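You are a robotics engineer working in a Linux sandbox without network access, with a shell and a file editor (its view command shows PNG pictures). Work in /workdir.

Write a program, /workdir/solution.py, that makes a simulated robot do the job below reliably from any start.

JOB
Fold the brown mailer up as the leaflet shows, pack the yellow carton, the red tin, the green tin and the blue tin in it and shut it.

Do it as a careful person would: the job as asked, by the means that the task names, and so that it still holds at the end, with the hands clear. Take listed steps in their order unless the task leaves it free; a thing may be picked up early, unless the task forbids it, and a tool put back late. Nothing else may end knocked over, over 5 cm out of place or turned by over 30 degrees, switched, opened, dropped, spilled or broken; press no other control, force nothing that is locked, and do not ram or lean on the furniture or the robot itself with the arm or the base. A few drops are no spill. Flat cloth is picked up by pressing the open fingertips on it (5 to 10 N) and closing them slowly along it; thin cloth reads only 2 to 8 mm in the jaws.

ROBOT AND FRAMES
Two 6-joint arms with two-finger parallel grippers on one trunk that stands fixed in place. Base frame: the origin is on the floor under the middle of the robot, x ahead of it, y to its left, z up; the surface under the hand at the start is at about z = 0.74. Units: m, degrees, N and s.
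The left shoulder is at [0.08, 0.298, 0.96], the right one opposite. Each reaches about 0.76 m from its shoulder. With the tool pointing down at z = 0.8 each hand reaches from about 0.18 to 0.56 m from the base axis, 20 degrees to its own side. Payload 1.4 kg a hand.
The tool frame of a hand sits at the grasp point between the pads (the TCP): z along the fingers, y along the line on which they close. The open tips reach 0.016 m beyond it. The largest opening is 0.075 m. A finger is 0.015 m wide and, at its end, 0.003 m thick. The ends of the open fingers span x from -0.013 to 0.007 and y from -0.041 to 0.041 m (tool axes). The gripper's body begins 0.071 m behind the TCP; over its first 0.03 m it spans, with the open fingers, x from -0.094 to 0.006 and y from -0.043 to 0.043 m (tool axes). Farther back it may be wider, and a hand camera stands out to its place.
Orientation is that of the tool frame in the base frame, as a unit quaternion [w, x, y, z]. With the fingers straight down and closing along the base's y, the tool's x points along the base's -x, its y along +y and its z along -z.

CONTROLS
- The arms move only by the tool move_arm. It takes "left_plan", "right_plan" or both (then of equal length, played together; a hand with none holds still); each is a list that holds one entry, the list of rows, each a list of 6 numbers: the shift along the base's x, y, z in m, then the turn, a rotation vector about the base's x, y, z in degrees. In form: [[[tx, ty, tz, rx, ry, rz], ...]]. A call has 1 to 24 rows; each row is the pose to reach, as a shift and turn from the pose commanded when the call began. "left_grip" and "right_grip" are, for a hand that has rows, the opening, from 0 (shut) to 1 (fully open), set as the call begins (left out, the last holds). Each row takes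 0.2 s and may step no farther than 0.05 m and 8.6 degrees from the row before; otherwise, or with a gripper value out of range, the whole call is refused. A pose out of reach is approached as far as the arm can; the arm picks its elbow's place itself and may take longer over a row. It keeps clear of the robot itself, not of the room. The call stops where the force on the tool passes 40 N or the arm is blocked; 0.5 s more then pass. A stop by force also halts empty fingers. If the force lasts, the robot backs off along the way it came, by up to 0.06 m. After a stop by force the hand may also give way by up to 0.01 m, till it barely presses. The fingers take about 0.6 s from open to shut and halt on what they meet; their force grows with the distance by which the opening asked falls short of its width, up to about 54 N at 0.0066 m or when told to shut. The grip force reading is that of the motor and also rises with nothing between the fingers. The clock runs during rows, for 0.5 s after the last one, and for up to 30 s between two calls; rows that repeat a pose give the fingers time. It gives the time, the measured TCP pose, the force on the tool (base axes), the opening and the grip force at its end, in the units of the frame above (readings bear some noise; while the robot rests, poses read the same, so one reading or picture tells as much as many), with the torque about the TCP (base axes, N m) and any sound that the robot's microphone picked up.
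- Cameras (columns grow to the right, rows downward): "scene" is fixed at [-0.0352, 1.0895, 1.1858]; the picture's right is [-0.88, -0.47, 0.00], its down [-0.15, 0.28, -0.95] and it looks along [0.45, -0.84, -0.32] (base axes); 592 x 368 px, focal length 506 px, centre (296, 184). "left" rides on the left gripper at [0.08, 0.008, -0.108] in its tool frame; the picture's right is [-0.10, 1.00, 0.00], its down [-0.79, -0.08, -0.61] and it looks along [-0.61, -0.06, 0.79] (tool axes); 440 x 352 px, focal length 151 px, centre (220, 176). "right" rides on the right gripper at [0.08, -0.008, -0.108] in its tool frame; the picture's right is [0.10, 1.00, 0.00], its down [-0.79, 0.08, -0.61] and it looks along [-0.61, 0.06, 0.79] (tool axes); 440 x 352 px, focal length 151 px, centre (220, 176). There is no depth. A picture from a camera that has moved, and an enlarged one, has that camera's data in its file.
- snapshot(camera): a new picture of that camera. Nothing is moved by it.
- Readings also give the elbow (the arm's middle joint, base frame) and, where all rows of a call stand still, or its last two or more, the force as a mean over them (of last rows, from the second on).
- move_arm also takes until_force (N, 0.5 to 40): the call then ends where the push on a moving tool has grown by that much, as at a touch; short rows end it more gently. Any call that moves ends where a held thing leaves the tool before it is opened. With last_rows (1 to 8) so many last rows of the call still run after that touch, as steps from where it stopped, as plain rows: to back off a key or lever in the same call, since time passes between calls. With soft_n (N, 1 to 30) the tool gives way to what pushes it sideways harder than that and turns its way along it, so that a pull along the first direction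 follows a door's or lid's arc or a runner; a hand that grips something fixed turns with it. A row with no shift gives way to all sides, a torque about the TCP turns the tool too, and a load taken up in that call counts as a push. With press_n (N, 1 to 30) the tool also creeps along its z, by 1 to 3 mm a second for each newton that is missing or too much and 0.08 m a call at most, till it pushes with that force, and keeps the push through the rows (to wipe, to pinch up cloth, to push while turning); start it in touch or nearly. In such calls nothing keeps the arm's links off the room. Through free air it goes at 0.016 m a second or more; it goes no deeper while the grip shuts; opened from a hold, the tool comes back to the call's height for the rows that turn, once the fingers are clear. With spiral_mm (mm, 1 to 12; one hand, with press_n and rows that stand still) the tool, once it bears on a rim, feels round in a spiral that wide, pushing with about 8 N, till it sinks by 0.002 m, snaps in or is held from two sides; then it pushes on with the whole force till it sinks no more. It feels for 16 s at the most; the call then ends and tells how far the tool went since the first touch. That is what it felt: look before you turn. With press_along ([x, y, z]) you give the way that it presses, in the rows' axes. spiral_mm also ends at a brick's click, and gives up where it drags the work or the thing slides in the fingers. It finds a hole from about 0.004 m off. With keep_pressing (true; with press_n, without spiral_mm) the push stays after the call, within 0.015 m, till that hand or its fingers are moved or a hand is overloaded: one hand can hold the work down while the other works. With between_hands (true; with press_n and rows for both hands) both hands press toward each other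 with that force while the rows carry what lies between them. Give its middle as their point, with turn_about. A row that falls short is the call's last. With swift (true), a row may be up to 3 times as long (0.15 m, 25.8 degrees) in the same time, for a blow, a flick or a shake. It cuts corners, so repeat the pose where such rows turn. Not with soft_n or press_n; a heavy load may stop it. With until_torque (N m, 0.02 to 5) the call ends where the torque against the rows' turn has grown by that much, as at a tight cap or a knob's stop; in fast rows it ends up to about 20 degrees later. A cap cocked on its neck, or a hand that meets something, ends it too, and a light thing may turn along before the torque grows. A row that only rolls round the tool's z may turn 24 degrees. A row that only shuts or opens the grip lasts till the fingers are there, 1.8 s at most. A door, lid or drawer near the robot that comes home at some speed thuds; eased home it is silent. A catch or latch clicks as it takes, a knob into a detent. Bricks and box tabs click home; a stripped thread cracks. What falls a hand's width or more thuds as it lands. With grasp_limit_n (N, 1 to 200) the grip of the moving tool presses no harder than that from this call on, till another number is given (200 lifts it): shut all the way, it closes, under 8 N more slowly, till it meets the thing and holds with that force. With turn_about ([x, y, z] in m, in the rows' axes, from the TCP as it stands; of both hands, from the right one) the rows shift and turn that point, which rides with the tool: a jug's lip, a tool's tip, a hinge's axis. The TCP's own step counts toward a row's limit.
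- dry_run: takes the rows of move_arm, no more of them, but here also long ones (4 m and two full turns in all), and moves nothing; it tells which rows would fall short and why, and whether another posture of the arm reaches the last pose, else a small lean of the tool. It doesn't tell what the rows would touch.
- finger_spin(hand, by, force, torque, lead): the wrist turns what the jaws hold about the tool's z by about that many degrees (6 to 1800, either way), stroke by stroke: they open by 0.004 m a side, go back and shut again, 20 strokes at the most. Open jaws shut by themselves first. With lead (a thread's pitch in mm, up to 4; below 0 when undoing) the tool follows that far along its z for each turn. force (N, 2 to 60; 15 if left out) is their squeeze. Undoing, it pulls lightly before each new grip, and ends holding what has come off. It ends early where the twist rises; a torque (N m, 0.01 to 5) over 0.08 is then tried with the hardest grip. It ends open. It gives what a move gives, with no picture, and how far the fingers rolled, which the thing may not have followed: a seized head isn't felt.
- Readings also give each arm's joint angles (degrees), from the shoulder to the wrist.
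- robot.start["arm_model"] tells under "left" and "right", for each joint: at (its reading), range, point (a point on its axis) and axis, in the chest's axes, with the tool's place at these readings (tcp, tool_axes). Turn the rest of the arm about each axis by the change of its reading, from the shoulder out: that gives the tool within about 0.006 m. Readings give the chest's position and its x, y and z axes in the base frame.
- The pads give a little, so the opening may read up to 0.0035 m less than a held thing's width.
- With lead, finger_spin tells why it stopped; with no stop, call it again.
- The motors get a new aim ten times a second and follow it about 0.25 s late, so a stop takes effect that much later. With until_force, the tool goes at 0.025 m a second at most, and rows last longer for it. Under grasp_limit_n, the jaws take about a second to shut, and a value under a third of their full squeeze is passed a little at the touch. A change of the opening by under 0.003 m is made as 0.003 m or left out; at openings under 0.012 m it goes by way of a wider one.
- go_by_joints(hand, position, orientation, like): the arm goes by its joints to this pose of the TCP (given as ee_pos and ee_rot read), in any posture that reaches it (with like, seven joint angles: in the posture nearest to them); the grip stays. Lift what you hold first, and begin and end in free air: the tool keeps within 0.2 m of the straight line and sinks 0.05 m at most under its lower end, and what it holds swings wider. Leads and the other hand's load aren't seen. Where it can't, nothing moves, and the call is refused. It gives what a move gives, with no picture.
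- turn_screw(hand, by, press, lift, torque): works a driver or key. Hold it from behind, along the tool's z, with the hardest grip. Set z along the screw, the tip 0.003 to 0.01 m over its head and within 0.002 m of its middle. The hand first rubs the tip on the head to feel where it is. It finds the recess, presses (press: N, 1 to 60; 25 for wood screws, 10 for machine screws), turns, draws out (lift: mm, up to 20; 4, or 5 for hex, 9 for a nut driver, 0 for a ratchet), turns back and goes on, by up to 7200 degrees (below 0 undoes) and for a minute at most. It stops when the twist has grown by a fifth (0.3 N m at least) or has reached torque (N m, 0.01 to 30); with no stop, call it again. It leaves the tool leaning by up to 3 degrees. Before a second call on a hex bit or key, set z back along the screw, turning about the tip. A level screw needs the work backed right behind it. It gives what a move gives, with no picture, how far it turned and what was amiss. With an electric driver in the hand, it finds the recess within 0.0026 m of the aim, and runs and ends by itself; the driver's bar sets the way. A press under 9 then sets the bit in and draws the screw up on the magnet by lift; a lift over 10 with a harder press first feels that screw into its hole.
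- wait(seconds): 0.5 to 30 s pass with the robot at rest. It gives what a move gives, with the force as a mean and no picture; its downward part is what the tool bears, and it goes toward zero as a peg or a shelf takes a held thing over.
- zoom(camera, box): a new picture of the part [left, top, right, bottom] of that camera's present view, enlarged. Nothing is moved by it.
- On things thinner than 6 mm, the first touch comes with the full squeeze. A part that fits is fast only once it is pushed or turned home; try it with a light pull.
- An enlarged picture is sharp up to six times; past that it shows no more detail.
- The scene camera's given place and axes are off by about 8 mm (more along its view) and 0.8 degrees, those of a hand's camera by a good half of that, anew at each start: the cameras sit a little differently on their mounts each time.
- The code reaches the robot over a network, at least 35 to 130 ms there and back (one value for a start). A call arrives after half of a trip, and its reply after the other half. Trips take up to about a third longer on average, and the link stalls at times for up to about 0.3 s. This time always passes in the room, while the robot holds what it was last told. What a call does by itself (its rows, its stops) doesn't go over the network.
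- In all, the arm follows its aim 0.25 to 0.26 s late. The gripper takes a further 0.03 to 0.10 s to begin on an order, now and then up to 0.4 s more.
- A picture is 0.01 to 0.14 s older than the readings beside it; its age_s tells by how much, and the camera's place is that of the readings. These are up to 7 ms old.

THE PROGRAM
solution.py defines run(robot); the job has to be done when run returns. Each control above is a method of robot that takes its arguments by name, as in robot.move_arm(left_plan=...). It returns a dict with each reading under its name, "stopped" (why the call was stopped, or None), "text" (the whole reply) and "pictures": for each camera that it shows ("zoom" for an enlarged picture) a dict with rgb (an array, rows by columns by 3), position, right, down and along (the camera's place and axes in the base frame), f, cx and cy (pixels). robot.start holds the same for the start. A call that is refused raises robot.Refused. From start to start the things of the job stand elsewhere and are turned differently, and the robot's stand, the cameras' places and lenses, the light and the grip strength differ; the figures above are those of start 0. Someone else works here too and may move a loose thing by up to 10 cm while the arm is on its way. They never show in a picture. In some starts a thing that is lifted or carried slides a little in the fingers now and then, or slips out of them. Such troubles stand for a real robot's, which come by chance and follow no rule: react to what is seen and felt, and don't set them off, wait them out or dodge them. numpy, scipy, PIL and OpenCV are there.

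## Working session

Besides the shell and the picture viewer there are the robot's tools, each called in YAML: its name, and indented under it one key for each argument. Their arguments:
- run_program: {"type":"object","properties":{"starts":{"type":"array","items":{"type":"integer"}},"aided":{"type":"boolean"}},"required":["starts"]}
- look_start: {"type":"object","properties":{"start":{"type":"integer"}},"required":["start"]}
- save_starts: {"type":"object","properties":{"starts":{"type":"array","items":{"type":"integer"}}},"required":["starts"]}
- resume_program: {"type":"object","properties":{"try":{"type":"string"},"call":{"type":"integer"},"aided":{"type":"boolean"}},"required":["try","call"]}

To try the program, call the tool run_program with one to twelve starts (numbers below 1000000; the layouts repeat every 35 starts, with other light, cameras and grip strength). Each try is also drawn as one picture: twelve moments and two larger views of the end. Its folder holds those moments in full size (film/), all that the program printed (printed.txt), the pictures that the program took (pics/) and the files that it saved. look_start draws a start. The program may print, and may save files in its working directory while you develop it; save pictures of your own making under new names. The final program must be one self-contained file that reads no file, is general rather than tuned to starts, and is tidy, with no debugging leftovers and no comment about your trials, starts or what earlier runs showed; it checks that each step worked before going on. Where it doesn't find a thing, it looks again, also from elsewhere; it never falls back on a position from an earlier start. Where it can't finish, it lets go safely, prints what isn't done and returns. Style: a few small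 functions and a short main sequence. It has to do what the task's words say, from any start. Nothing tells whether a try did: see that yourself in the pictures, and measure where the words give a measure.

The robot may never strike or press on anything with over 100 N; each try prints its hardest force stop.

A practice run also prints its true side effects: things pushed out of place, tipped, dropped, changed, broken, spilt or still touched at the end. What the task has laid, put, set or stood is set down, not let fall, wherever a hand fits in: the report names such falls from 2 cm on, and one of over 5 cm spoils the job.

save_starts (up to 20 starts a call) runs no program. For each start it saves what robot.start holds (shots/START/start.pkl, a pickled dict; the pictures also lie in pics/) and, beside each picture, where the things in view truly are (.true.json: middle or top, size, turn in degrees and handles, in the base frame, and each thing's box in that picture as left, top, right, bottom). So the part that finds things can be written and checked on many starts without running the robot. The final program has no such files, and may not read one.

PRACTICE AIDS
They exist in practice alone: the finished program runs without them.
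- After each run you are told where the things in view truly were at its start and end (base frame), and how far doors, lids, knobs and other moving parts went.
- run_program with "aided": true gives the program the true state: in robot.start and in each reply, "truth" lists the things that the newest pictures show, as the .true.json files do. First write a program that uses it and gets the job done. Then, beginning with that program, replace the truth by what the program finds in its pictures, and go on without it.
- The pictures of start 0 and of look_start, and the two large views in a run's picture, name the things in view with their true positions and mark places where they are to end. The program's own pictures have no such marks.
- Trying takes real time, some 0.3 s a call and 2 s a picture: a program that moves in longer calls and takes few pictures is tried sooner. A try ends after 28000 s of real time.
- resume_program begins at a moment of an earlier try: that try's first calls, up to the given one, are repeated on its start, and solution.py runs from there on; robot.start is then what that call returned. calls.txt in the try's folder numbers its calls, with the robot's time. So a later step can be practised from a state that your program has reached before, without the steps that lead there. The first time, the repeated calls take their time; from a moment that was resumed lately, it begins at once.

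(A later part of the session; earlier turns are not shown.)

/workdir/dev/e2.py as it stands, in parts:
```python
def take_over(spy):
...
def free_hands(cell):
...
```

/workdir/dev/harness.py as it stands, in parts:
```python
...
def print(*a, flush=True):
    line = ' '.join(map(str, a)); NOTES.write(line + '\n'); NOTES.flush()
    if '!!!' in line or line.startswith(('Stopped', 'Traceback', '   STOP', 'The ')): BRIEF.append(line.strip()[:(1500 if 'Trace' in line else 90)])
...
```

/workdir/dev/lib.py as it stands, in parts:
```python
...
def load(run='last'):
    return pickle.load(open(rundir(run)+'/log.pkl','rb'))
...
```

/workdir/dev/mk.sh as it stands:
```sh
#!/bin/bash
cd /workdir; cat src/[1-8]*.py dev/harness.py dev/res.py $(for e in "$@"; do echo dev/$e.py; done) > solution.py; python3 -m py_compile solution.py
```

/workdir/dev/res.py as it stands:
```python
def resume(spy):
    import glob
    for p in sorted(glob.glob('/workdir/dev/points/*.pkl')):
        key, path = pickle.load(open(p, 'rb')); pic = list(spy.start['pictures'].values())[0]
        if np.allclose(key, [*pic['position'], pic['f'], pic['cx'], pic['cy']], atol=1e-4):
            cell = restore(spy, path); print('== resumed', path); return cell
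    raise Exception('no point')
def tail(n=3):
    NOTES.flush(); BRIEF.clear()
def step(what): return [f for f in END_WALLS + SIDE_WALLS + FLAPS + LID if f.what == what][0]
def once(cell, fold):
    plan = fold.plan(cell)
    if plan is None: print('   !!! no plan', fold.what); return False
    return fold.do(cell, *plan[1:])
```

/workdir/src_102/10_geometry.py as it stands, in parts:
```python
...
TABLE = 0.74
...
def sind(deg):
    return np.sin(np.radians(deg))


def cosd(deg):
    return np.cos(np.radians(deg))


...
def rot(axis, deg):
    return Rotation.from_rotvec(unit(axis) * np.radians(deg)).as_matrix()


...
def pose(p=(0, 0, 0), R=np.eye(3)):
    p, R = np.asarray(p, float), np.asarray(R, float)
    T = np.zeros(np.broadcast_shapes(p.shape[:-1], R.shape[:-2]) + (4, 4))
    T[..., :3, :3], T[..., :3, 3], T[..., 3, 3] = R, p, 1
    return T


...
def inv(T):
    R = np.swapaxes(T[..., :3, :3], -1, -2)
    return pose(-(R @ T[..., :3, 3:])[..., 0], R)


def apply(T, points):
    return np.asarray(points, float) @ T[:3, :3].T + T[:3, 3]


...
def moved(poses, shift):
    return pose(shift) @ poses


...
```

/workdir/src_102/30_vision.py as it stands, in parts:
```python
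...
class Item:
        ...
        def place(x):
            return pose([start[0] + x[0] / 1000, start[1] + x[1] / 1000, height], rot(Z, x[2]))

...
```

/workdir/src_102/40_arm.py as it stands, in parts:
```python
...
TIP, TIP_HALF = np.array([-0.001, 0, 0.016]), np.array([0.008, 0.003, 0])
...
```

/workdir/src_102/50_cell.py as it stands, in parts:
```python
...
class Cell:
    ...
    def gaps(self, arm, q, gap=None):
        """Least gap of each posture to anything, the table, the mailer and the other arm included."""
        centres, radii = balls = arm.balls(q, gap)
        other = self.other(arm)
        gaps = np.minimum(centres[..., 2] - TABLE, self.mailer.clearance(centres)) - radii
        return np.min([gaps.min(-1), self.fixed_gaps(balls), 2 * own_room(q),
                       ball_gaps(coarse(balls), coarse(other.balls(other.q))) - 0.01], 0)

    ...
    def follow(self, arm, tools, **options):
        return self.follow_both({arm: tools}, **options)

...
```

```bash
cd /workdir; cat > /tmp/w.py <<'E'
import pickle,sys,glob,re
import numpy as np
for d in sorted(sum([glob.glob(f'/workdir/runs/{r}*') for r in sys.argv[1:]],[])):
    LOG=pickle.load(open(d+'/log.pkl','rb'))
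    marks=[(int(l.split()[1]),' '.join(l.split()[2:7])) for l in open(d+'/notes.txt') if l.startswith('== ') and l.split()[1].isdigit()]
    out=[]
    for (a,w),(b,_) in zip(marks,marks[1:]):
        t={}
        for e in LOG:
            if b-3<e['n']<=b:
                for x in e['r'].get('truth') or []:
                    if 'now' in x: t[x['name'][13:]]=x['now']
        key=('F' if 'up the front wall' in w else 'B' if 'back wall' in w else 'e' if 'turn in' in w else 'U' if 'draw' in w else 'R' if 'raise the left' in w else 'O' if 'over the left' in w else 'w' if 'straighten' in w else 'p' if 'inner' in w else None)
        if key: out.append(f"{key}{t.get('front wall',0):.0f}/{t.get('back wall',0):.0f}".replace('0/','-/',1 if 'front wall' not in t else 0).replace('/0','/-')+(f"t{t.get('left wall top',0):.0f}" if key=='R' else ''))
        if key=='O': break
    print(d.split('/')[-1].replace('start',''),*out)
E
python3 /tmp/w.py 103 101 096; python3 - <<'E'
import pickle
L=pickle.load(open('/workdir/runs/103_start28/log.pkl','rb'))
for e in L:
    if 330<e['n']<345 and e['r'].get('truth'): print(e['n'], e['kw'], len(e['r']['truth']), [x['name'][13:] for x in e['r']['truth']])
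E
```

```text
096_105
096_13 F92/- B-/- B-/- w-/- p-/- p-/- e-/- e-/- e-/- e-/- U-/- R-/-t51 O-/-
096_145 F89/- B-/88 w-/- p-/- p-/- e-/- e-/- e-/- e-/- U-/- R-/-t42 O-/-
096_155 F90/- B-/89 w-/- p-/- p-/- e-/- e-/- e-/- e-/- U-/- R-/-t42 O-/-
096_16 F76/- F80/- F94/- B-/- w-/- p-/- p-/- e-/- e-/- e-/- e-/- U-/- R-/-t55 O-/-
096_19 F92/- B-/90 w-/- p-/- p-/- e-/- e-/- e-/- e-/- U-/- R-/-t41 O-/-
096_36 F90/- B-/- w-/- p-/- p-/- e-/- e-/- e-/- e-/- U-/- R-/-t44 O-/-
096_39 F91/- B-/88 w-/- p-/- p-/- e-/- e-/- e-/- e-/- U-/- R-/-t44 O-/-
096_41 F90/- B-/- w-/- p-/- p-/- e-/- e-/- e-/- e-/- U-/- R-/-t51 O-/-
096_42 F90/- B-/91 w-/- p-/- p-/- e-/- e-/- e-/- e-/- e-/- w-/- U-/- R-/-t42 O-/-
096_7 F92/- B-/89 w87/- p-/- p-/- e-/- e-/- e-/- e-/- U-/- R-/-t47 O-/-
096_71 F90/- B-/- w-/- p-/- p-/- e-/- e-/- e-/- e-/- U-/- R-/-t45 O-/-
101_105 F92/- B-/89 w87/- p-/- p-/- e-/- e-/- e-/- e-/- U-/- R-/-t45 O-/-
101_43 F92/- B-/89 w-/- p-/- p-/- e-/- e-/- e-/- e-/- U-/- R-/-t52 O-/-
101_44 F78/- F92/- B-/90 w-/90 p-/- p-/- p-/- e-/- e-/- e-/- e-/- U-/- R-/-t50 O-/-
101_45 F91/- B-/- w-/- p-/- p-/- e-/- e-/- e-/- e-/- U-/- R-/-t45 O-/-
101_46 F90/- B-/- w-/- p-/- p-/- e-/- e-/- e-/- e-/- U-/- R-/-t43 O-/-
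101_47 F91/- B-/- w87/- p-/- p-/- e-/- e-/- e-/- e-/- U-/- R-/-t45 O-/-
101_48 F91/- B-/90 w-/- p-/- p-/- e-/- e-/- e-/- e-/- U-/- R-/-t52 O-/-
101_49 F92/- B-/- w-/- p-/- p-/- e-/- e-/- e-/- e-/- U-/- R-/-t51 O-/-
101_50 F90/- B-/- w-/- p-/- p-/- e-/- e-/- e-/- e-/- U-/- R-/-t47 O-/-
101_52 F90/- B-/88 w-/- p-/- p-/- e-/- e-/- e-/- e-/- U-/- R-/-t51 O-/-
101_53 F-/- B-/89 w-/89 p-/- p-/- e-/- e-/- e-/- e-/- U-/- R-/-t51 O-/-
101_54 F90/- B-/- w-/- p-/- p-/- e-/- e-/- e-/- e-/- U-/- R-/-t42 O-/-
103_26 F90/- B-/89 w-/- p-/- p-/- e-/- e-/- e-/- e-/- U-/- R-/-t1 U-/- R-/-t50 O-/-
103_28 F-/- B84/- w-/- p-/- p-/- e-/- e-/- e-/- e-/- U-/- R-/-t50 O-/-
103_63 F92/- B-/89 w-/- p-/- p-/- e-/- e-/- e-/- e-/- U-/- R-/-t43 O-/-
331 {'camera': 'left'} 16 ['', '', 'inside', '', '', '', 'front wall', 'left outer wall', 'left front ear', 'back wall', 'left wall top', 'left back ear', 'right front ear', 'right outer wall', 'left inner wall', 'right back ear']
332 {'camera': 'right'} 16 ['', '', 'inside', '', '', '', 'front wall', 'left outer wall', 'left front ear', 'back wall', 'left wall top', 'left back ear', 'right front ear', 'right outer wall', 'left inner wall', 'right back ear']
333 {'camera': 'scene', 'box': [142, 31, 436, 214]} 16 ['', '', 'inside', '', '', '', 'front wall', 'left outer wall', 'left front ear', 'back wall', 'left wall top', 'left back ear', 'right front ear', 'right outer wall', 'left inner wall', 'right back ear']
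334 {'left_plan': [[[-0.00013360977636733828, -0.00022030470235266664, -0.007330950110142176, 0.00020990255361062182, -0.00038950814796086833, -0.00559036298048603], [-0.0002672797057681753, -0.00044062473562773985, -0.014661907797415719, 0.00041958596300763104, -0.0007791352672631816, -0.011180732806484558], [-0.00040100993405706165, -0.0006609598598260463, -0.02199287132291383, 0.0006290500023511864, -0.0011688809708675977, -0.016771109471807155], [-0.00040100993405706165, -0.0006609598598260463, -0.02199287132291383, 0.0006290500023499319, -0.001168880970871807, -0.016771109471804938]]]} 16 ['', '', 'inside', '', '', '', 'front wall', 'left outer wall', 'back wall', 'left front ear', 'left wall top', 'left back ear', 'right outer wall', 'right front ear', 'left inner wall', 'right back ear']
335 {'left_plan': [[[-0.00256595034339685, 0.002549429664384012, -0.005874386479741589, 0.6001652426936867, 0.6029650936342109, -0.01222125291585809], [-0.002595944199797584, 0.0025198317775682044, -0.008868261296114843, 0.599835492097825, 0.6024555606749856, -0.012240567268222926], [-0.0026258775195853734, 0.002490164566235631, -0.01186214914069672, 0.5995046143614948, 0.6019451290100682, -0.012259882348740557], [-0.0026258775195853734, 0.002490164566235631, -0.01186214914069672, 0.5995046143614948, 0.6019451290100668, -0.01225988234873993]]]} 16 ['', '', 'inside', '', '', '', 'front wall', 'left outer wall', 'back wall', 'left front ear', 'left wall top', 'left back ear', 'right outer wall', 'right front ear', 'left inner wall', 'right back ear']
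336 {'left_plan': [[[-0.00644056232457324, 0.006579923721208199, -0.005935313944176235, 1.498245987486806, 1.506544707568501, -0.028238908181051025], [-0.00644056232457324, 0.006579923721208199, -0.005935313944176235, 1.4982459874868055, 1.5065447075685006, -0.028238908181051025]]]} 16 ['', '', 'inside', '', '', '', 'front wall', 'left outer wall', 'back wall', 'left front ear', 'left wall top', 'left back ear', 'right outer wall', 'right front ear', 'left inner wall', 'right back ear']
337 {'left_plan': [[[-0.008984213018310483, 0.0091205059237765, -0.011078939596578463, 2.0345013539377677, 2.047602992687784, -0.03300889387464024], [-0.008984213018310483, 0.0091205059237765, -0.011078939596578463, 2.0345013539377677, 2.0476029926877812, -0.03300889387463947]]]} 16 ['', '', 'inside', '', '', '', 'front wall', 'left outer wall', 'back wall', 'left front ear', 'left wall top', 'left back ear', 'right outer wall', 'right front ear', 'left inner wall', 'right back ear']
338 {'left_plan': [[[-0.0123922801530994, 0.012657640951699058, -0.011032758012438193, 2.7523635648723865, 2.7736927494814076, -0.03435122386514866], [-0.0123922801530994, 0.012657640951699058, -0.011032758012438193, 2.7523635648723848, 2.773692749481408, -0.034351223865147607]]]} 16 ['', '', 'inside', '', '', '', 'front wall', 'left outer wall', 'back wall', 'left front ear', 'left wall top', 'left back ear', 'right outer wall', 'right front ear', 'left inner wall', 'right back ear']
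339 {'right_plan': [[[0.011129253817189988, 0.002096452538661253, -0.014758013688087823, 3.032081998610938, -1.6728534961946533, -5.540601407485917], [0.021975383819682726, 0.004956813638665958, -0.0283277211389672, 5.726160176653229, -2.8369425519320846, -10.76107589259621], [0.03255913846139452, 0.007822051806282648, -0.04178192111426737, 8.493306758396692, -3.8494035623358593, -15.934471786354251], [0.04285777317439238, 0.010673254323663561, -0.055051999744529234, 11.331709625292387, -4.70738432930492, -21.054651968110374], [0.05284516047208182, 0.013489779703269367, -0.06807284690759752, 14.239377364745582, -5.407610056211358, -26.115400601489647], [0.062491965560447504, 0.016249865716665812, -0.08078348232063659, 17.214091395389357, -5.946395408180585, -31.110397208151227], [0.07176591730786913, 0.01893124952091757, -0.09312761318352358, 20.253355326245664, -6.319659195885371, -36.03319260859321], [0.08063216872047752, 0.021511786575352132, -0.10505411562793598, 23.354341296317767, -6.522942340966646, -40.87718682638573], [0.08905373915628317, 0.023970055519942468, -0.11651743357672972, 26.513833094080574, -6.551429869502445, -45.635609132611016], [0.0969920287883595, 0.02628593691697262, -0.12747789006913968, 29.728165925485367, -6.399977770838874, -50.30150049445856], [0.10440739432948509, 0.028441154715797834, -0.13790190763271015, 32.99316278822902, -6.063145650754037, -54.867698786725654], [0.1112597737866638, 0.030419770457879636, -0.14776213585509768, 36.304067523311815, -5.535236197504075, -59.32682722795433], [0.1175093470467114, 0.03220862156380777, -0.15703748589978495, 39.65547475680393, -4.81034256272198, -63.67128661416387], [0.12311721842014117, 0.03379769650096387, -0.16571307329081064, 43.041257119905545, -3.8824048308585577, -67.89325204202811], [0.12804610689975915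, 0.035180441183208844, -0.1737800718347634, 46.45449034840509, -2.745276803607389, -71.98467493841721], [0.13226102982581683, 0.03635399256494842, -0.1812354830261409, 49.8873771176737, -1.3928043503257184, -75.93729134182641], [0.13572996588777375, 0.037319337023494936, -0.18808182666878182, 53.33117076963031, 0.1810834394811326, -79.74263750919444], [0.13842448392358658, 0.03808139273900457, -0.19432675971719005, 56.77610043534226, 1.9822691335765787, -83.39207404297302], [0.14032032478483564, 0.038649016845218986, -0.19998263147522388, 60.211299450335325, 4.016326833101312, -86.87681983981544], [0.14113064054381075, 0.038925546151045265, -0.20343396903370714, 62.49013586533745, 5.50429459343129, -89.10410714330442], [0.14113064054381075, 0.038925546151045265, -0.20343396903370714, 62.49013586533745, 5.504294593431287, -89.10410714330442]]], 'right_grip': np.float64(0.0)} 16 ['', '', 'inside', '', '', '', 'front wall', 'right lid wing', 'left outer wall', 'back wall', 'right back ear', 'left front ear', 'left wall top', 'left back ear', 'right outer wall', 'right front ear']
340 {'right_plan': [[[-0.0001460902838327227, -1.7942748738342118e-05, -0.007369646752560133, -0.0001524844018636265, 0.0005651048268759607, -0.0051546554791205255], [-0.00029324756865795054, -3.521666777905885e-05, -0.014739047158004004, -0.00030485719590542915, 0.0011305131193500148, -0.010308973624595971], [-0.00044145547158025433, -5.183027235300397e-05, -0.022108111876291137, -0.00045711805254451286, 0.0016962248460910625, -0.01546295427927644], [-0.00044145547158025433, -5.183027235300397e-05, -0.022108111876291137, -0.00045711805254451286, 0.001696224846089472, -0.01546295427927644]]]} 16 ['', '', 'inside', '', '', '', 'right lid wing', 'front wall', 'left outer wall', 'right back ear', 'back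 wall', 'left front ear', 'left wall top', 'left back ear', 'right outer wall', 'lid']
341 {'right_plan': [[[-2.3887732339356038e-05, 6.710271359189335e-05, -0.004016560593108953, 0.00013002577366920496, -0.0004000425137809165, -0.00034678741936734596], [-4.8089120251781914e-05, 0.0001343793426387685, -0.00803298155747234, 0.0002601640600574338, -0.0008001218601861939, -0.0006935498604019432], [0.0035170570657538924, 0.004033447913457722, -0.007861009429273813, 0.015590117310114006, -0.0459463806047724, -0.03946050614619833], [0.007077476490599477, 0.0079356180750082, -0.007688717015729041, 0.03204517652345593, -0.09070038544630525, -0.07719081834649835], [0.010633054781499507, 0.011840708206979689, -0.007516334142332992, 0.049561871435868, -0.13499357335722934, -0.1138609427056434], [0.014183704921051588, 0.01574853184945524, -0.00734408194638847, 0.06807472542480604, -0.17876244500671717, -0.14945391911851], [0.01772936585185736, 0.01965889966297818, -0.007172171637990776, 0.08751696079767506, -0.22194877872893215, -0.1839589856901348], [0.02127000086912817, 0.023571621242749585, -0.007000803507289266, 0.10782115590049147, -0.26449975426902383, -0.2173711462398875], [0.02480559585705089, 0.02748650676817399, -0.006830166168426355, 0.12891984687568322, -0.30636799390549374, -0.2496907048958631], [0.028466822572635442, 0.031548472961867746, -0.00665416932279661, 0.15156755536972466, -0.3490209524532246, -0.282058750425799], [0.03212266491893384, 0.035612358874128947, -0.006479330524539528, 0.17492412777687966, -0.3908537930112613, -0.3132679044141128], [0.035773170989447434, 0.039677964118987386, -0.006305817593697194, 0.19891762876741242, -0.4318317017694251, -0.3433331840469635], [0.03941840599580454, 0.04374509460999687, -0.006133783707166329, 0.22347817112754406, -0.47192558634347964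, -0.372273440032751], [0.043058450036429385, 0.047813563453770136, -0.005963367599364222, 0.2485382615648113, -0.5111117928571077, -0.40011080325238896], [0.04669339596120664, 0.05188319164665067, -0.005794693906637005, 0.2740330766989111, -0.5493717901379253, -0.426870160596128]]]} 16 ['', '', 'inside', '', '', '', 'right lid wing', 'front wall', 'right back ear', 'left outer wall', 'lid', 'back wall', 'left front ear', 'tuck flap', 'left wall top', 'left back ear']
342 {'right_plan': [[[-0.0007179543279207667, 0.0005760242300177909, 0.00733468928638914, 0.001508970664133052, -0.0022203976783138984, -0.0015370889500659491], [-0.0014368700509835297, 0.001152552668940543, 0.014670219015548658, 0.003028108113400577, -0.004450610683974608, -0.003079563943732925], [-0.0021567855105352196, 0.0017295975189479673, 0.02200652182206131, 0.004557501310761788, -0.0066906946342176745, -0.0046274460666109705], [-0.0028777364730708244, 0.002307169900938655, 0.02934352552938846, 0.006097240149361663, -0.008940705459900698, -0.00618075643042291], [-0.0035997556240146555, 0.0028852796833399585, 0.036681153395435984, 0.0076474154635268795, -0.011200699405638542, -0.007739516171583092]]]} 16 ['', '', 'inside', '', '', '', 'right lid wing', 'front wall', 'right back ear', 'left outer wall', 'lid', 'back wall', 'left front ear', 'left wall top', 'tuck flap', 'left back ear']
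343 {'right_plan': [[[0.0010667395041287775, 0.004689443324933429, 0.01220618817134378, 1.3768788349613195, -0.8002402210064552, 0.211604418565528], [-0.001283484106993693, 0.006717853508325988, 0.018546599718820556, 1.3853754145289279, -0.8056124555678394, 0.20961793825922365], [-0.0036352469798940357, 0.008747634131834214, 0.024889177415609587, 1.3940335206466974, -0.8110436539915936, 0.20761289243741052], [-0.005988624328208292, 0.010778811694955204, 0.03123386539022599, 1.4028573316693684, -0.816534292236257, 0.20558917648727845], [-0.008343691603114323, 0.012811411678055329, 0.0375805989438065, 1.411851156351987, -0.822084825005813, 0.20354669166272593], [-0.01070052366587304, 0.014845458220493546, 0.04392930419472918, 1.421019438348045, -0.8276956833573723, 0.201485345539893], [-0.013059193890927134, 0.01688097379249498, 0.050279897825050046, 1.4303667608604032, -0.8333672721261476, 0.19940505249582977]]]} 16 ['', '', 'inside', '', '', '', 'right lid wing', 'front wall', 'right back ear', 'back wall', 'left outer wall', 'lid', 'left front ear', 'left back ear', 'tuck flap', 'left wall top']
344 {'right_plan': [[[-0.006925429481559331, 0.004763846537993499, 0.004454761657813111, -0.06518619693367837, 0.1823834598944974, 0.07584240832627072], [-0.011367490825651694, 0.008652080395581963, 0.00934523690576583, -0.04745432081603123, 0.1709900011985332, 0.0710493643202959], [-0.015809903471843467, 0.012542629262259075, 0.014238496598807604, -0.029035732324430602, 0.15936543825358868, 0.06617949555466997], [-0.0202527237847433, 0.01643558944521689, 0.019134623759667346, -0.00989519621104492, 0.14750831244592846, 0.0612329581784137], [-0.02469601415273387, 0.02033106144957575, 0.02403370161688878, 0.010004625237588988, 0.13541782684799178, 0.056210109960968285], [-0.029139843184321668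, 0.02422914994540204, 0.02893581310297333, 0.030703300446046362, 0.12309396154890304, 0.05111153322746267], [-0.033584285860006, 0.02812996370432791, 0.033841040299851466, 0.05224276252593345, 0.11053760506764704, 0.04593805965593265], [-0.03802942362708889, 0.03203361550350681, 0.03874946383665567, 0.07466744860979359, 0.09775070394539902, 0.04069079701139094]]]} 16 ['', '', 'inside', '', '', '', 'right lid wing', 'front wall', 'back wall', 'left outer wall', 'lid', 'right back ear', 'left front ear', 'left back ear', 'tuck flap', 'left wall top']
```

```bash
cd /workdir; cat > /tmp/w.py <<'E'
import pickle,sys,glob,re
for d in sorted(sum([glob.glob(f'/workdir/runs/{r}*') for r in sys.argv[1:]],[])):
    LOG=pickle.load(open(d+'/log.pkl','rb')); E={e['n']:{x['name'][13:]:x['now'] for x in e['r'].get('truth') or [] if 'now' in x} for e in LOG}
    marks=[(int(l.split()[1]),' '.join(l.split()[2:7])) for l in open(d+'/notes.txt') if l.startswith('== ') and l.split()[1].isdigit()]
    out=[]
    for (a,w),(b,_) in zip(marks,marks[1:]):
        t={}
        for n in range(b-6,b+9): t.update(E.get(n,{}))
        key=('F' if 'up the front wall' in w else 'B' if 'back wall' in w else 'e' if 'turn in' in w else 'U' if 'draw' in w else 'R' if 'raise the left' in w else 'O' if 'over the left' in w else 'w' if 'straighten' in w else 'p' if 'inner' in w else None)
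        f=lambda k:f'{t[k]:.0f}' if k in t else '-'
        if key in tuple('FBeURO'): out.append(f"{key}{f('front wall')}/{f('back wall')}"+(f" max{max(E.get(n,{}).get('left wall top',0) for n in range(a,b)):.0f}" if key in 'RO' else ''))
        if key=='O': break
    if out: print(d.split('/')[-1].replace('start',''),*out)
E
python3 /tmp/w.py 103 101 096
```

```text
096_13 F92/0 B89/52 B88/87 e88/77 e82/77 e82/76 e77/76 U88/84 R84/84 max89 O88/88 max93
096_145 F89/0 B86/88 e85/77 e81/77 e81/78 e84/78 U90/84 R88/86 max76 O88/88 max98
096_155 F90/0 B84/89 e84/77 e84/77 e84/76 e84/76 U86/84 R83/85 max75 O88/88 max94
096_16 F76/0 F80/0 F94/0 B86/89 e86/80 e88/80 e88/78 e78/78 U92/84 R89/86 max96 O88/88 max95
096_19 F92/0 B84/90 e84/78 e83/78 e83/77 e84/77 U92/83 R87/86 max74 O88/88 max98
096_36 F90/0 B85/89 e85/79 e82/79 e82/78 e82/78 U91/84 R91/86 max78 O84/86 max89
096_39 F91/0 B87/88 e87/78 e83/77 e83/77 e78/77 U90/84 R84/86 max77 O88/88 max96
096_41 F90/0 B83/90 e82/77 e83/77 e83/78 e84/78 U88/83 R84/84 max89 O88/88 max95
096_42 F90/0 B82/91 e81/76 e80/76 e80/79 e74/- e73/78 U87/84 R83/87 max75 O88/88 max86
096_7 F92/0 B87/88 e85/80 e84/80 e84/80 e85/80 U92/84 R86/86 max82 O88/88 max98
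096_71 F90/0 B84/90 e84/80 e86/80 e86/77 e84/77 U91/84 R91/86 max80 O88/88 max95
101_105 F92/0 B87/89 e86/77 e87/77 e87/77 e85/78 U91/83 R91/85 max81 O88/88 max96
101_43 F92/0 B87/89 e87/78 e86/78 e86/78 e78/78 U91/84 R88/85 max91 O88/88 max97
101_44 F78/0 F92/0 B85/90 e82/80 e83/80 e83/80 e84/80 U92/84 R90/86 max91 O88/88 max99
101_45 F91/0 B86/89 e86/78 e79/78 e79/76 e84/76 U92/84 R85/85 max81 O88/88 max94
101_46 F90/0 B79/91 e79/77 e78/77 e78/76 e82/77 U91/84 R90/86 max76 O90/88 max99
101_47 F91/0 B87/88 e87/79 e82/79 e82/79 e83/79 U91/84 R88/86 max80 O88/88 max99
101_48 F91/0 B85/90 e85/83 e82/83 e82/80 e84/80 U92/84 R90/86 max91 O88/88 max95
101_49 F92/0 B88/88 e88/78 e83/77 e83/77 e85/77 U92/84 R89/84 max90 O88/88 max96
101_50 F90/0 B82/91 e80/79 e85/79 e85/79 e83/79 U91/84 R91/85 max82 O88/88 max95
101_52 F90/0 B87/88 e87/78 e82/78 e82/78 e85/78 U91/84 R89/86 max90 O88/88 max93
101_53 F90/0 B83/89 e83/77 e82/77 e82/77 e78/77 U85/84 R82/85 max89 O88/88 max90
101_54 F90/0 B86/88 e86/77 e86/77 e86/76 e78/76 U84/83 R83/85 max76 O88/88 max94
103_26 F90/0 B83/88 e83/77 e81/77 e81/77 e83/77 U90/83 R90/82 max8 U90/82 R83/85 max92 O88/88 max91
103_28 F91/0 B84/90 e84/76 e84/76 e84/77 e84/77 U84/84 R83/84 max87 O88/88 max89
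103_63 F92/0 B87/89 e81/79 e85/79 e85/78 e85/78 U91/83 R84/86 max77 O88/88 max98
```

```bash
cd /workdir; cat > dev/e3.py <<'E'
def squeeze_side(cell, stroke):
    arm, tool = stroke.arm, stroke.tools[-1]
    foot = apply(tool, TIP + arm.side * stroke.gaps[-1] / 2 * Y)
    for lean in (0, 9, -2, 8, -2, 7, -2, 6):
        if arm.gap > 0.0115:
            R = tool[:3, :3] @ rot(X, arm.side * lean)
            cell.follow(arm, [pose(foot - R @ (TIP + arm.side * (arm.gap / 2 - 0.002) * Y), R)], pace=0.004, grip=0, rest=3, grasp_limit_n=28)
    cell.follow(arm, [tool], grip=0, rest=5, grasp_limit_n=40)
    along = apply(inv(stroke.place) @ tool, TIP)[0]
    for L, N in ((0.022, 40), (0.014, 40), (0.035, 30)):
        if cell.clicks >= 2: break
        high = moved(tool, (TABLE + 0.067 - L - apply(tool, TIP)[2]) * Z)
        cell.follow(arm, [arm.aim], grip=0.014, rest=3, grasp_limit_n=200)
        cell.follow(arm, [high], rest=1)
        cell.follow(arm, [high], grip=0, rest=6, grasp_limit_n=N)
        for a in (7, 14, 21, 28, 10, 0):
            R = rot(stroke.place[:3, 0], arm.side * a) @ tool[:3, :3]
            g = (0.0084 + L * sind(a)) / cosd(a)
            out = np.sign(R[:, 1] @ stroke.place[:3, 1] * arm.side) * Y
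            corner = apply(high, TIP + 0.0042 * out - L / tool[2, 2] * -Z)
            arm.push = -6 * Z
            cell.follow(arm, [pose(corner - R @ (TIP + g / 2 * out + L / tool[2, 2] * Z), R)], pace=0.004, rest=2)
            print('      rock', L, a, arm.force, apply(inv(cell.mailer.place), arm.tip) * 1000, arm.tool[:3, 2] * 100)
        arm.push = np.zeros(3)
    return True
def experiment(spy):
    cell = take_over(spy)
    free_hands(cell)
    once(cell, step('roll over the left side'))
E
dev/mk.sh pk e2 e3
```

```text
(no output)
```

resume_program:
  try: "102_start28"
  call: 729
  aided: true

```text
start 28: the program ran to its end; ended at 1563 s after 144 calls; force stops 0; side effects: none; picture: runs/107_start28/film.png
truly, at the start (base frame, m): brown mailer middle [0.32, -0.071, 0.741], turned -62.0 degrees; yellow carton middle [0.304, -0.309, 0.751], turned -6.0 degrees; brown mailer inside top [0.324, -0.069, 0.743], turned -62.0 degrees; red tin middle [0.292, 0.203, 0.75], turned -132.0 degrees; green tin middle [0.288, 0.309, 0.75], turned 45.0 degrees; blue tin middle [0.324, -0.457, 0.75], turned 167.0 degrees; brown mailer left outer wall middle [0.256, 0.049, 0.741], turned to 0.0 degrees (shut 90.0, open 0.0); brown mailer left wall top middle [0.239, 0.08, 0.741], turned to 0.0 degrees (shut 90.0, open 0.0); brown mailer left inner wall middle [0.222, 0.111, 0.741], turned to 0.0 degrees (shut 90.0, open 0.0); brown mailer left back ear middle [0.343, 0.088, 0.741], turned to 0.0 degrees (shut 90.0, open 0.0); brown mailer left front ear middle [0.175, -0.003, 0.741], turned to -0.0 degrees (shut 90.0, open 0.0); brown mailer right front ear middle [0.297, -0.229, 0.741], turned to -0.0 degrees (shut 90.0, open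 0.0); brown mailer back wall middle [0.405, -0.025, 0.741], turned to -0.0 degrees (shut 90.0, open 0.0); brown mailer front wall middle [0.236, -0.117, 0.741], turned to 0.0 degrees (shut 90.0, open 0.0); brown mailer right outer wall middle [0.385, -0.191, 0.741], turned to 0.0 degrees (shut 90.0, open 0.0); brown mailer right wall top middle [0.402, -0.222, 0.741], turned to 0.0 degrees (shut 90.0, open 0.0)
truly, at the end (base frame, m): brown mailer middle [0.377, -0.115, 0.741], turned -91.0 degrees; yellow carton middle [0.349, -0.554, 0.751], turned 1.0 degrees; brown mailer inside top [0.381, -0.115, 0.743], turned -91.0 degrees; red tin middle [0.375, 0.364, 0.75], turned -160.0 degrees; green tin middle [0.288, 0.309, 0.75], turned 45.0 degrees; blue tin middle [0.324, -0.457, 0.75], turned 167.0 degrees; brown mailer left lid wing middle [0.455, 0.001, 0.869], turned to 0.0 degrees (shut 90.0, open 0.0); brown mailer right lid wing middle [0.453, -0.232, 0.869], turned to -1.5 degrees (shut 90.0, open 0.0); brown mailer left wall top middle [0.379, 0.029, 0.796], turned to 44.2 degrees (shut 90.0, open 0.0); brown mailer left inner wall middle [0.378, -0.003, 0.806], turned to 71.8 degrees (shut 90.0, open 0.0); brown mailer right inner wall middle [0.374, -0.32, 0.751], turned to 15.6 degrees (shut 90.0, open 0.0); brown mailer right wall top middle [0.375, -0.286, 0.742], turned to 0.0 degrees (shut 90.0, open 0.0); brown mailer left back ear middle [0.416, -0.015, 0.775], turned to 90.6 degrees (shut 90.0, open 0.0); brown mailer left outer wall middle [0.378, 0.009, 0.767], turned to 51.4 degrees (shut 90.0, open 0.0); brown mailer right front ear middle [0.335, -0.218, 0.776], turned to 82.6 degrees (shut 90.0, open 0.0); brown mailer right back ear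 middle [0.414, -0.216, 0.775], turned to 87.6 degrees (shut 90.0, open 0.0)
truly, parts that move: brown mailer left outer wall turns from 90 (shut) to 0 (open) degrees: 0 at the start, 0 to 90.4 on the way, 51.4 at the end; brown mailer left wall top turns from 90 (shut) to 0 (open) degrees: 0 at the start, 0 to 67.8 on the way, 44.2 at the end; brown mailer left inner wall turns from 90 (shut) to 0 (open) degrees: 0 at the start, 0 to 120.2 on the way, 71.8 at the end; brown mailer left back ear turns from 90 (shut) to 0 (open) degrees: 0 at the start, 0 to 97 on the way, 90.6 at the end; brown mailer left front ear turns from 90 (shut) to 0 (open) degrees: -0 at the start, -0 to 103.5 on the way, 92.1 at the end; brown mailer right front ear turns from 90 (shut) to 0 (open) degrees: -0 at the start, -0 to 90.2 on the way, 82.6 at the end; brown mailer back wall turns from 90 (shut) to 0 (open) degrees: -0 at the start, -0 to 86 on the way, 84.5 at the end; brown mailer front wall turns from 90 (shut) to 0 (open) degrees: 0 at the start, 0 to 83.3 on the way, 81.8 at the end
!!! NOT DONE roll over the left side 930
end 930 real 117 cpu 6
```

```bash
cd /workdir; cat > /tmp/n.sh <<'E'
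sed -n "$2,\$p" runs/$1*/notes.txt | sed 's/RFE=[0-9]* *//; s/RBE=[0-9]* *//; s/LBE=[0-9]* *//; s/LFE=[0-9]* *//; s/peek [a-z_]* //' | cut -c1-140
E
sh /tmp/n.sh 107 17
```

```text
   [835] peek roll_side: [ 378. -114.    0.  741.    0.] LI=102 LO=90 LT=45 front=79 back=84
   [837] peek roll_side: [ 378. -114.    0.  741.    0.] LI=109 LO=89 LT=47 front=80 back=84
   [839] gap 17.7: [ 378. -114.    0.  741.    0.] LO=90 LI=117 LT=54 front=81 back=84
   [841] gap 13.6: [ 378. -114.    0.  741.    0.] LO=90 LI=119 LT=56 front=82 back=84
   [843] gap 8.7: [ 378. -114.    0.  741.    0.] LO=90 LI=119 LT=61 front=82 back=84
   [845] gap 8.4: [ 378. -114.    0.  741.    0.] LO=90 LI=119 LT=61 front=82 back=84
   [847] gap 13.6: [ 378. -114.    0.  741.    0.] LO=90 LI=115 LT=60 front=82 back=84
   [849] gap 13.9: [ 378. -114.    0.  741.    0.] LT=58 LI=112 LO=90 front=82 back=84
   [851] gap 8.4: [ 378. -114.    0.  742.    0.] LT=61 LI=119 LO=90 front=83 back=84
   [853] gap 9.6: [ 378. -114.    0.  742.    0.] LT=63 LI=117 LO=90 front=83 back=84
      rock 0.022 7 [-1.6  9.7 -0.1] [-26.7 100.9  39.6] [ 22.6  10.5 -96.8]
   [855] gap 13.0: [ 378. -114.    0.  742.    0.] LT=65 LI=115 LO=90 front=83 back=84
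      rock 0.022 14 [0.6 7.4 3.1] [-27.  102.1  39.6] [ 22.4  22.2 -94.9]
   REACH 856 left hand out of reach, approached as far as the arm can: row 2 (row 2: the arm would meet the other arm; short by 0.001 m and 
   [857] gap 13.3: [ 378. -114.    0.  742.    0.] LT=65 LI=115 LO=90 front=83 back=84
      rock 0.022 21 [-4.4 11.7  1.3] [-26.9 102.3  39.6] [ 22.   23.2 -94.8]
   REACH 858 left hand out of reach, approached as far as the arm can: row 1 (row 1: the arm would meet the other arm; short by 0.005 m and 
   [859] gap 13.3: [ 378. -114.    0.  742.    0.] LT=65 LI=115 LO=90 front=83 back=84
      rock 0.022 28 [-4.7 11.2  2.3] [-26.8 102.3  39.6] [ 22.2  23.1 -94.7]
   [861] gap 11.8: [ 378. -114.    0.  741.    0.] LT=61 LI=119 LO=90 front=83 back=84
      rock 0.022 10 [3.2 1.4 5.3] [-26.6 102.   39. ] [ 24.2  17.  -95.5]
   [863] gap 8.4: [ 378. -114.    0.  741.    0.] LT=60 LI=120 LO=90 front=83 back=84
      rock 0.022 0 [ 3.6 -3.4  2.3] [-25.9 100.8  38.8] [ 25.6   1.4 -96.7]
   [865] gap 13.3: [ 378. -114.    0.  741.    0.] LT=61 LI=111 LO=90 front=83 back=84
   [867] gap 13.6: [ 378. -114.    0.  741.    0.] LT=59 LI=111 LO=90 front=83 back=84
   [869] gap 8.4: [ 378. -114.    0.  742.    0.] LT=62 LI=118 LO=90 front=83 back=84
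   [871] gap 9.9: [ 378. -114.    0.  742.    0.] LT=65 LI=115 LO=90 front=83 back=84
      rock 0.014 7 [-2.   9.3 -0.4] [-26.6 100.8  45.3] [ 24.1  11.4 -96.4]
   [873] gap 12.4: [ 378. -114.    0.  742.    0.] LT=67 LI=113 LO=90 front=83 back=84
      rock 0.014 14 [-1.3 10.   1. ] [-26.6 101.5  45.7] [ 23.9  23.1 -94.3]
   REACH 874 left hand out of reach, approached as far as the arm can: row 2 (row 2: the arm would meet the other arm; short by 0.002 m and 
   [875] gap 12.4: [ 378. -114.    0.  742.    0.] LT=67 LI=113 LO=90 front=83 back=84
      rock 0.014 21 [-0.8  9.1  1.4] [-26.6 101.5  45.6] [ 23.9  23.1 -94.3]
   REACH 876 left hand out of reach, approached as far as the arm can: row 1 (row 1: the arm would meet the other arm; short by 0.004 m and 
   [877] gap 12.4: [ 378. -114.    0.  742.    0.] LT=67 LI=113 LO=90 front=83 back=84
      rock 0.014 28 [-1.  10.3  2.1] [-26.6 101.5  45.6] [ 23.9  23.1 -94.3]
   [879] gap 10.9: [ 378. -114.    0.  742.    0.] LT=60 LI=119 LO=90 front=83 back=84
      rock 0.014 10 [-3.1  7.9  0.1] [-26.1 101.6  46.2] [ 25.1  16.8 -95.3]
   [881] gap 8.1: [ 378. -114.    0.  741.    0.] LT=59 LI=120 LO=90 front=83 back=84
      rock 0.014 0 [ 4.1 -5.4  0.4] [-24.9 100.9  46.8] [ 25.9   0.7 -96.6]
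   [883] gap 13.0: [ 378. -114.    0.  741.    0.] LT=59 LI=110 LO=90 front=83 back=84
   [885] gap 12.7: [ 378. -114.    0.  741.    0.] LI=111 LO=90 LT=63 front=83 back=84
   [887] gap 8.7: [ 378. -114.    0.  741.    0.] LI=116 LO=90 LT=64 front=83 back=84
   [889] gap 10.2: [ 378. -114.    0.  741.    0.] LI=114 LO=90 LT=66 front=83 back=84
      rock 0.035 7 [ 0.2  4.9 12.8] [-26.1 101.2  33.1] [ 24.9  11.1 -96.2]
   [891] gap 13.9: [ 378. -114.    0.  741.    0.] LI=112 LO=90 LT=68 front=83 back=84
      rock 0.035 14 [-5.  10.6 11.3] [-26.2 102.7  32.7] [ 24.7  21.  -94.6]
   REACH 892 left hand out of reach, approached as far as the arm can: row 2 (row 2: the arm would meet the other arm; short by 0.001 m and 
   [893] gap 13.9: [ 378. -114.    0.  741.    0.] LI=112 LO=90 LT=68 front=83 back=84
      rock 0.035 21 [-2.2  9.6 11. ] [-26.1 102.6  32.6] [ 24.7  21.  -94.6]
   REACH 894 left hand out of reach, approached as far as the arm can: row 1 (row 1: the arm would meet the other arm; short by 0.005 m and 
   [895] gap 13.9: [ 378. -114.   -1.  741.    0.] LI=112 LO=90 LT=68 front=83 back=84
      rock 0.035 28 [-2.8  8.6 11.3] [-26.1 102.7  32.6] [ 24.7  21.2 -94.5]
   [897] gap 12.7: [ 378. -114.   -1.  741.    0.] LI=114 LO=90 LT=66 front=83 back=84
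      rock 0.035 10 [ 0.   2.2 18.9] [-26.  102.7  31.8] [ 25.3  17.  -95.2]
   [899] gap 8.7: [ 378. -114.   -1.  741.    0.] LI=114 LO=90 LT=66 front=83 back=84
      rock 0.035 0 [ 0.1 -0.7 17.7] [-25.6 100.8  30.8] [ 25.3   0.5 -96.7]
   [902] after roll_side: [ 378. -114.   -1.  741.    0.] LI=70 front=83 LT=43 back=84 LO=52 
   [913] after roll_side: [ 378. -114.   -1.  741.    0.] LI=72 front=83 LT=43 LO=52 back=84 
   [924] after roll_side: [ 378. -114.   -1.  741.    0.] LI=72 front=83 LT=44 LO=52 back=85 
   [930] inspect<do [ 373.  -120.9   -1.8] err [-4.  -5.9 -0.8] n662 s0.004 front=81 back=84 (91) LW=-0(0) LO=50(51) LT=51(44) LI=85(72) RW=
   !!! NOT DONE roll over the left side 930
== end 930 real 117 waited 112 cpu 6
```

```bash
cd /workdir; diff -r src src_102 && echo "src unchanged"; cat dev/lib.py; grep -n -A6 "^def leaning\|^def moved\|^def blend" src/10_geometry.py; grep -h "== .* roll over" runs/101_start4[3-6]/notes.txt | cut -c1-60
```

```text
src unchanged
import glob,pickle,json,sys,os
for f in sorted(glob.glob('/workdir/src/*.py')): exec(open(f).read())
from PIL import Image
np.set_printoptions(precision=2,suppress=True,linewidth=200)
def rundir(run):
    return sorted(glob.glob('/workdir/runs/*'))[-1] if run=='last' else sorted(glob.glob('/workdir/runs/'+run+'*'))[0]
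def load(run='last'):
    return pickle.load(open(rundir(run)+'/log.pkl','rb'))
def shot(s):
    d=pickle.load(open(f'/workdir/shots/{s}/start.pkl','rb')); T={}
    for c in ('scene','left','right'):
        for t in json.load(open(f'/workdir/shots/{s}/pics/000_{c}.true.json'))['things']: T[t['name']]=t
    return d,T
def xyyaw(T): return np.array([T[0,3]*1000,T[1,3]*1000,angle(T[1,0],T[0,0])])
def why_not(cell, arm, ways, shapes, gap=0, touched=(), ignored=(), beside=None, count=1, depth=0.03, top=6):
    cost, tools = (np.array(column) for column in zip(*ways)); joints = arm.joints_for(tools); reach = joint_room(joints).min(1)
    keep=np.nonzero(reach>3)[0][:1500]; print(len(ways),'ways',len(keep),'in reach; best reach',reach.max())
    if not len(keep):
        i=reach.argmax(); print(joints[i]); return []
    cats={}
    for step,shape in enumerate(shapes):
        centres, radii = balls = arm.balls(joints[keep, step], np.broadcast_to(gap,len(shapes))[step])
        back = np.r_[np.tile(TIP[2] - FINGER[:, 2], 2), np.ones(len(radii) - 2 * len(FINGER))]
        g={'fixed':cell.fixed_gaps(balls),'table':(centres[..., 2] - TABLE - radii)[:, back > 0.03].min(1) * 2}
        for n in PANELS:
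            if n in ignored: continue
            m=back>depth if n in touched else back>-1
            g[n]=(shape.clearance(centres[:,m],[n])-radii[m]).min(1)
        if beside is not None: g['beside']=(ball_gaps(coarse(balls), beside) - 0.014) / 2
        for k,v in g.items(): cats[k,step]=v
    keys=list(cats); A=np.array([cats[k] for k in keys])*1000
    for j in np.argsort(-A.min(0))[:top]:
        o=np.argsort(A[:,j])[:4]; print(keep[j],'cost',cost[keep[j]],'reach %.0f'%reach[keep[j]],tools[keep[j],0,:3,2],tools[keep[j],0,:3,0],[(keys[i],round(A[i,j],1)) for i in o])
    return []
def state(run,n):
    s=pickle.load(open(f'{rundir(run)}/state_{n}.pkl','rb')); cell=Cell.__new__(Cell); cell.locked,cell.clicks=set(),0; cell.__dict__.update(s['rest'])
    def make(cls,d):
        o=cls.__new__(cls); o.__dict__.update(d); return o
    cell.arms={h:make(Arm,d) for h,d in s['arms'].items()}; cell.scene=make(View,s['scene']); cell.mailer=Mailer(*s['mailer'])
    cell.items={k:make(Item,d) for k,d in s['items'].items()}
    cell.tints={k:make(Tint,d) for k,d in s['tints'].items()} if 'tints' in s else {k:Tint() for k in ('left','right','scene')}
    return cell
def fmt(a): return ' '.join(f'{k}={v:.0f}' for k,v in a.items() if abs(v)>1.5)
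102:def moved(poses, shift):
103-    return pose(shift) @ poses
104-
105-
106:def blend(A, B, share):
107-    return shifted(A, offset(A, B) * share)
108-
109-
110-def in_steps(rows, shift, turn):
111-    """Rows of poses (one for each hand) that lead from the first of these rows through the others in short steps."""
112-    steps = []
--
129:def leaning(lean, toward, spin=0):
130-    """Fingers down, with the hand leaning toward a compass angle; without spin, one finger lies over the other."""
131-    back = cosd(toward) * X + sind(toward) * Y
132-    return axes(-sind(lean) * back - cosd(lean) * Z, np.cross(Z, back)) @ rot(Z, spin)
133-
134-
135-DOWN = axes(-Z, -X)
== 701 roll over the left side left -1/4  (real 1358, waited
== 850 roll over the right side right -1/4  (real 1571, wait
== 789 roll over the left side left -1/-0  (real 1441, waite
== 940 roll over the right side right -1/5  (real 1668, wait
== 728 roll over the left side left -1/-1  (real 1386, waite
== 890 roll over the right side right -1/5  (real 1619, wait
== 685 roll over the left side left -1/2  (real 1202, waited
== 844 roll over the right side right -1/4  (real 1429, wait
```

```bash
cd /workdir; ls; wc -l src/*; cat dev/final.sh; cat dev/mk.sh; diff -r src src_102 && echo same
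```

```text
__pycache__
dev
pics
runs
shots
solution.py
src
src_102
src_old
start0
   192 src/10_geometry.py
   123 src/20_mailer.py
   298 src/30_vision.py
   130 src/40_arm.py
   239 src/50_cell.py
   158 src/60_calibrate.py
   269 src/70_strokes.py
   244 src/75_goods.py
   265 src/80_folding.py
    88 src/85_closing.py
   139 src/86_steps.py
   151 src/88_main.py
  2296 total
#!/bin/sh
cd /workdir; cat src/[1-8]*.py > solution.py; python3 -m py_compile solution.py
#!/bin/bash
cd /workdir; cat src/[1-8]*.py dev/harness.py dev/res.py $(for e in "$@"; do echo dev/$e.py; done) > solution.py; python3 -m py_compile solution.py
same
```

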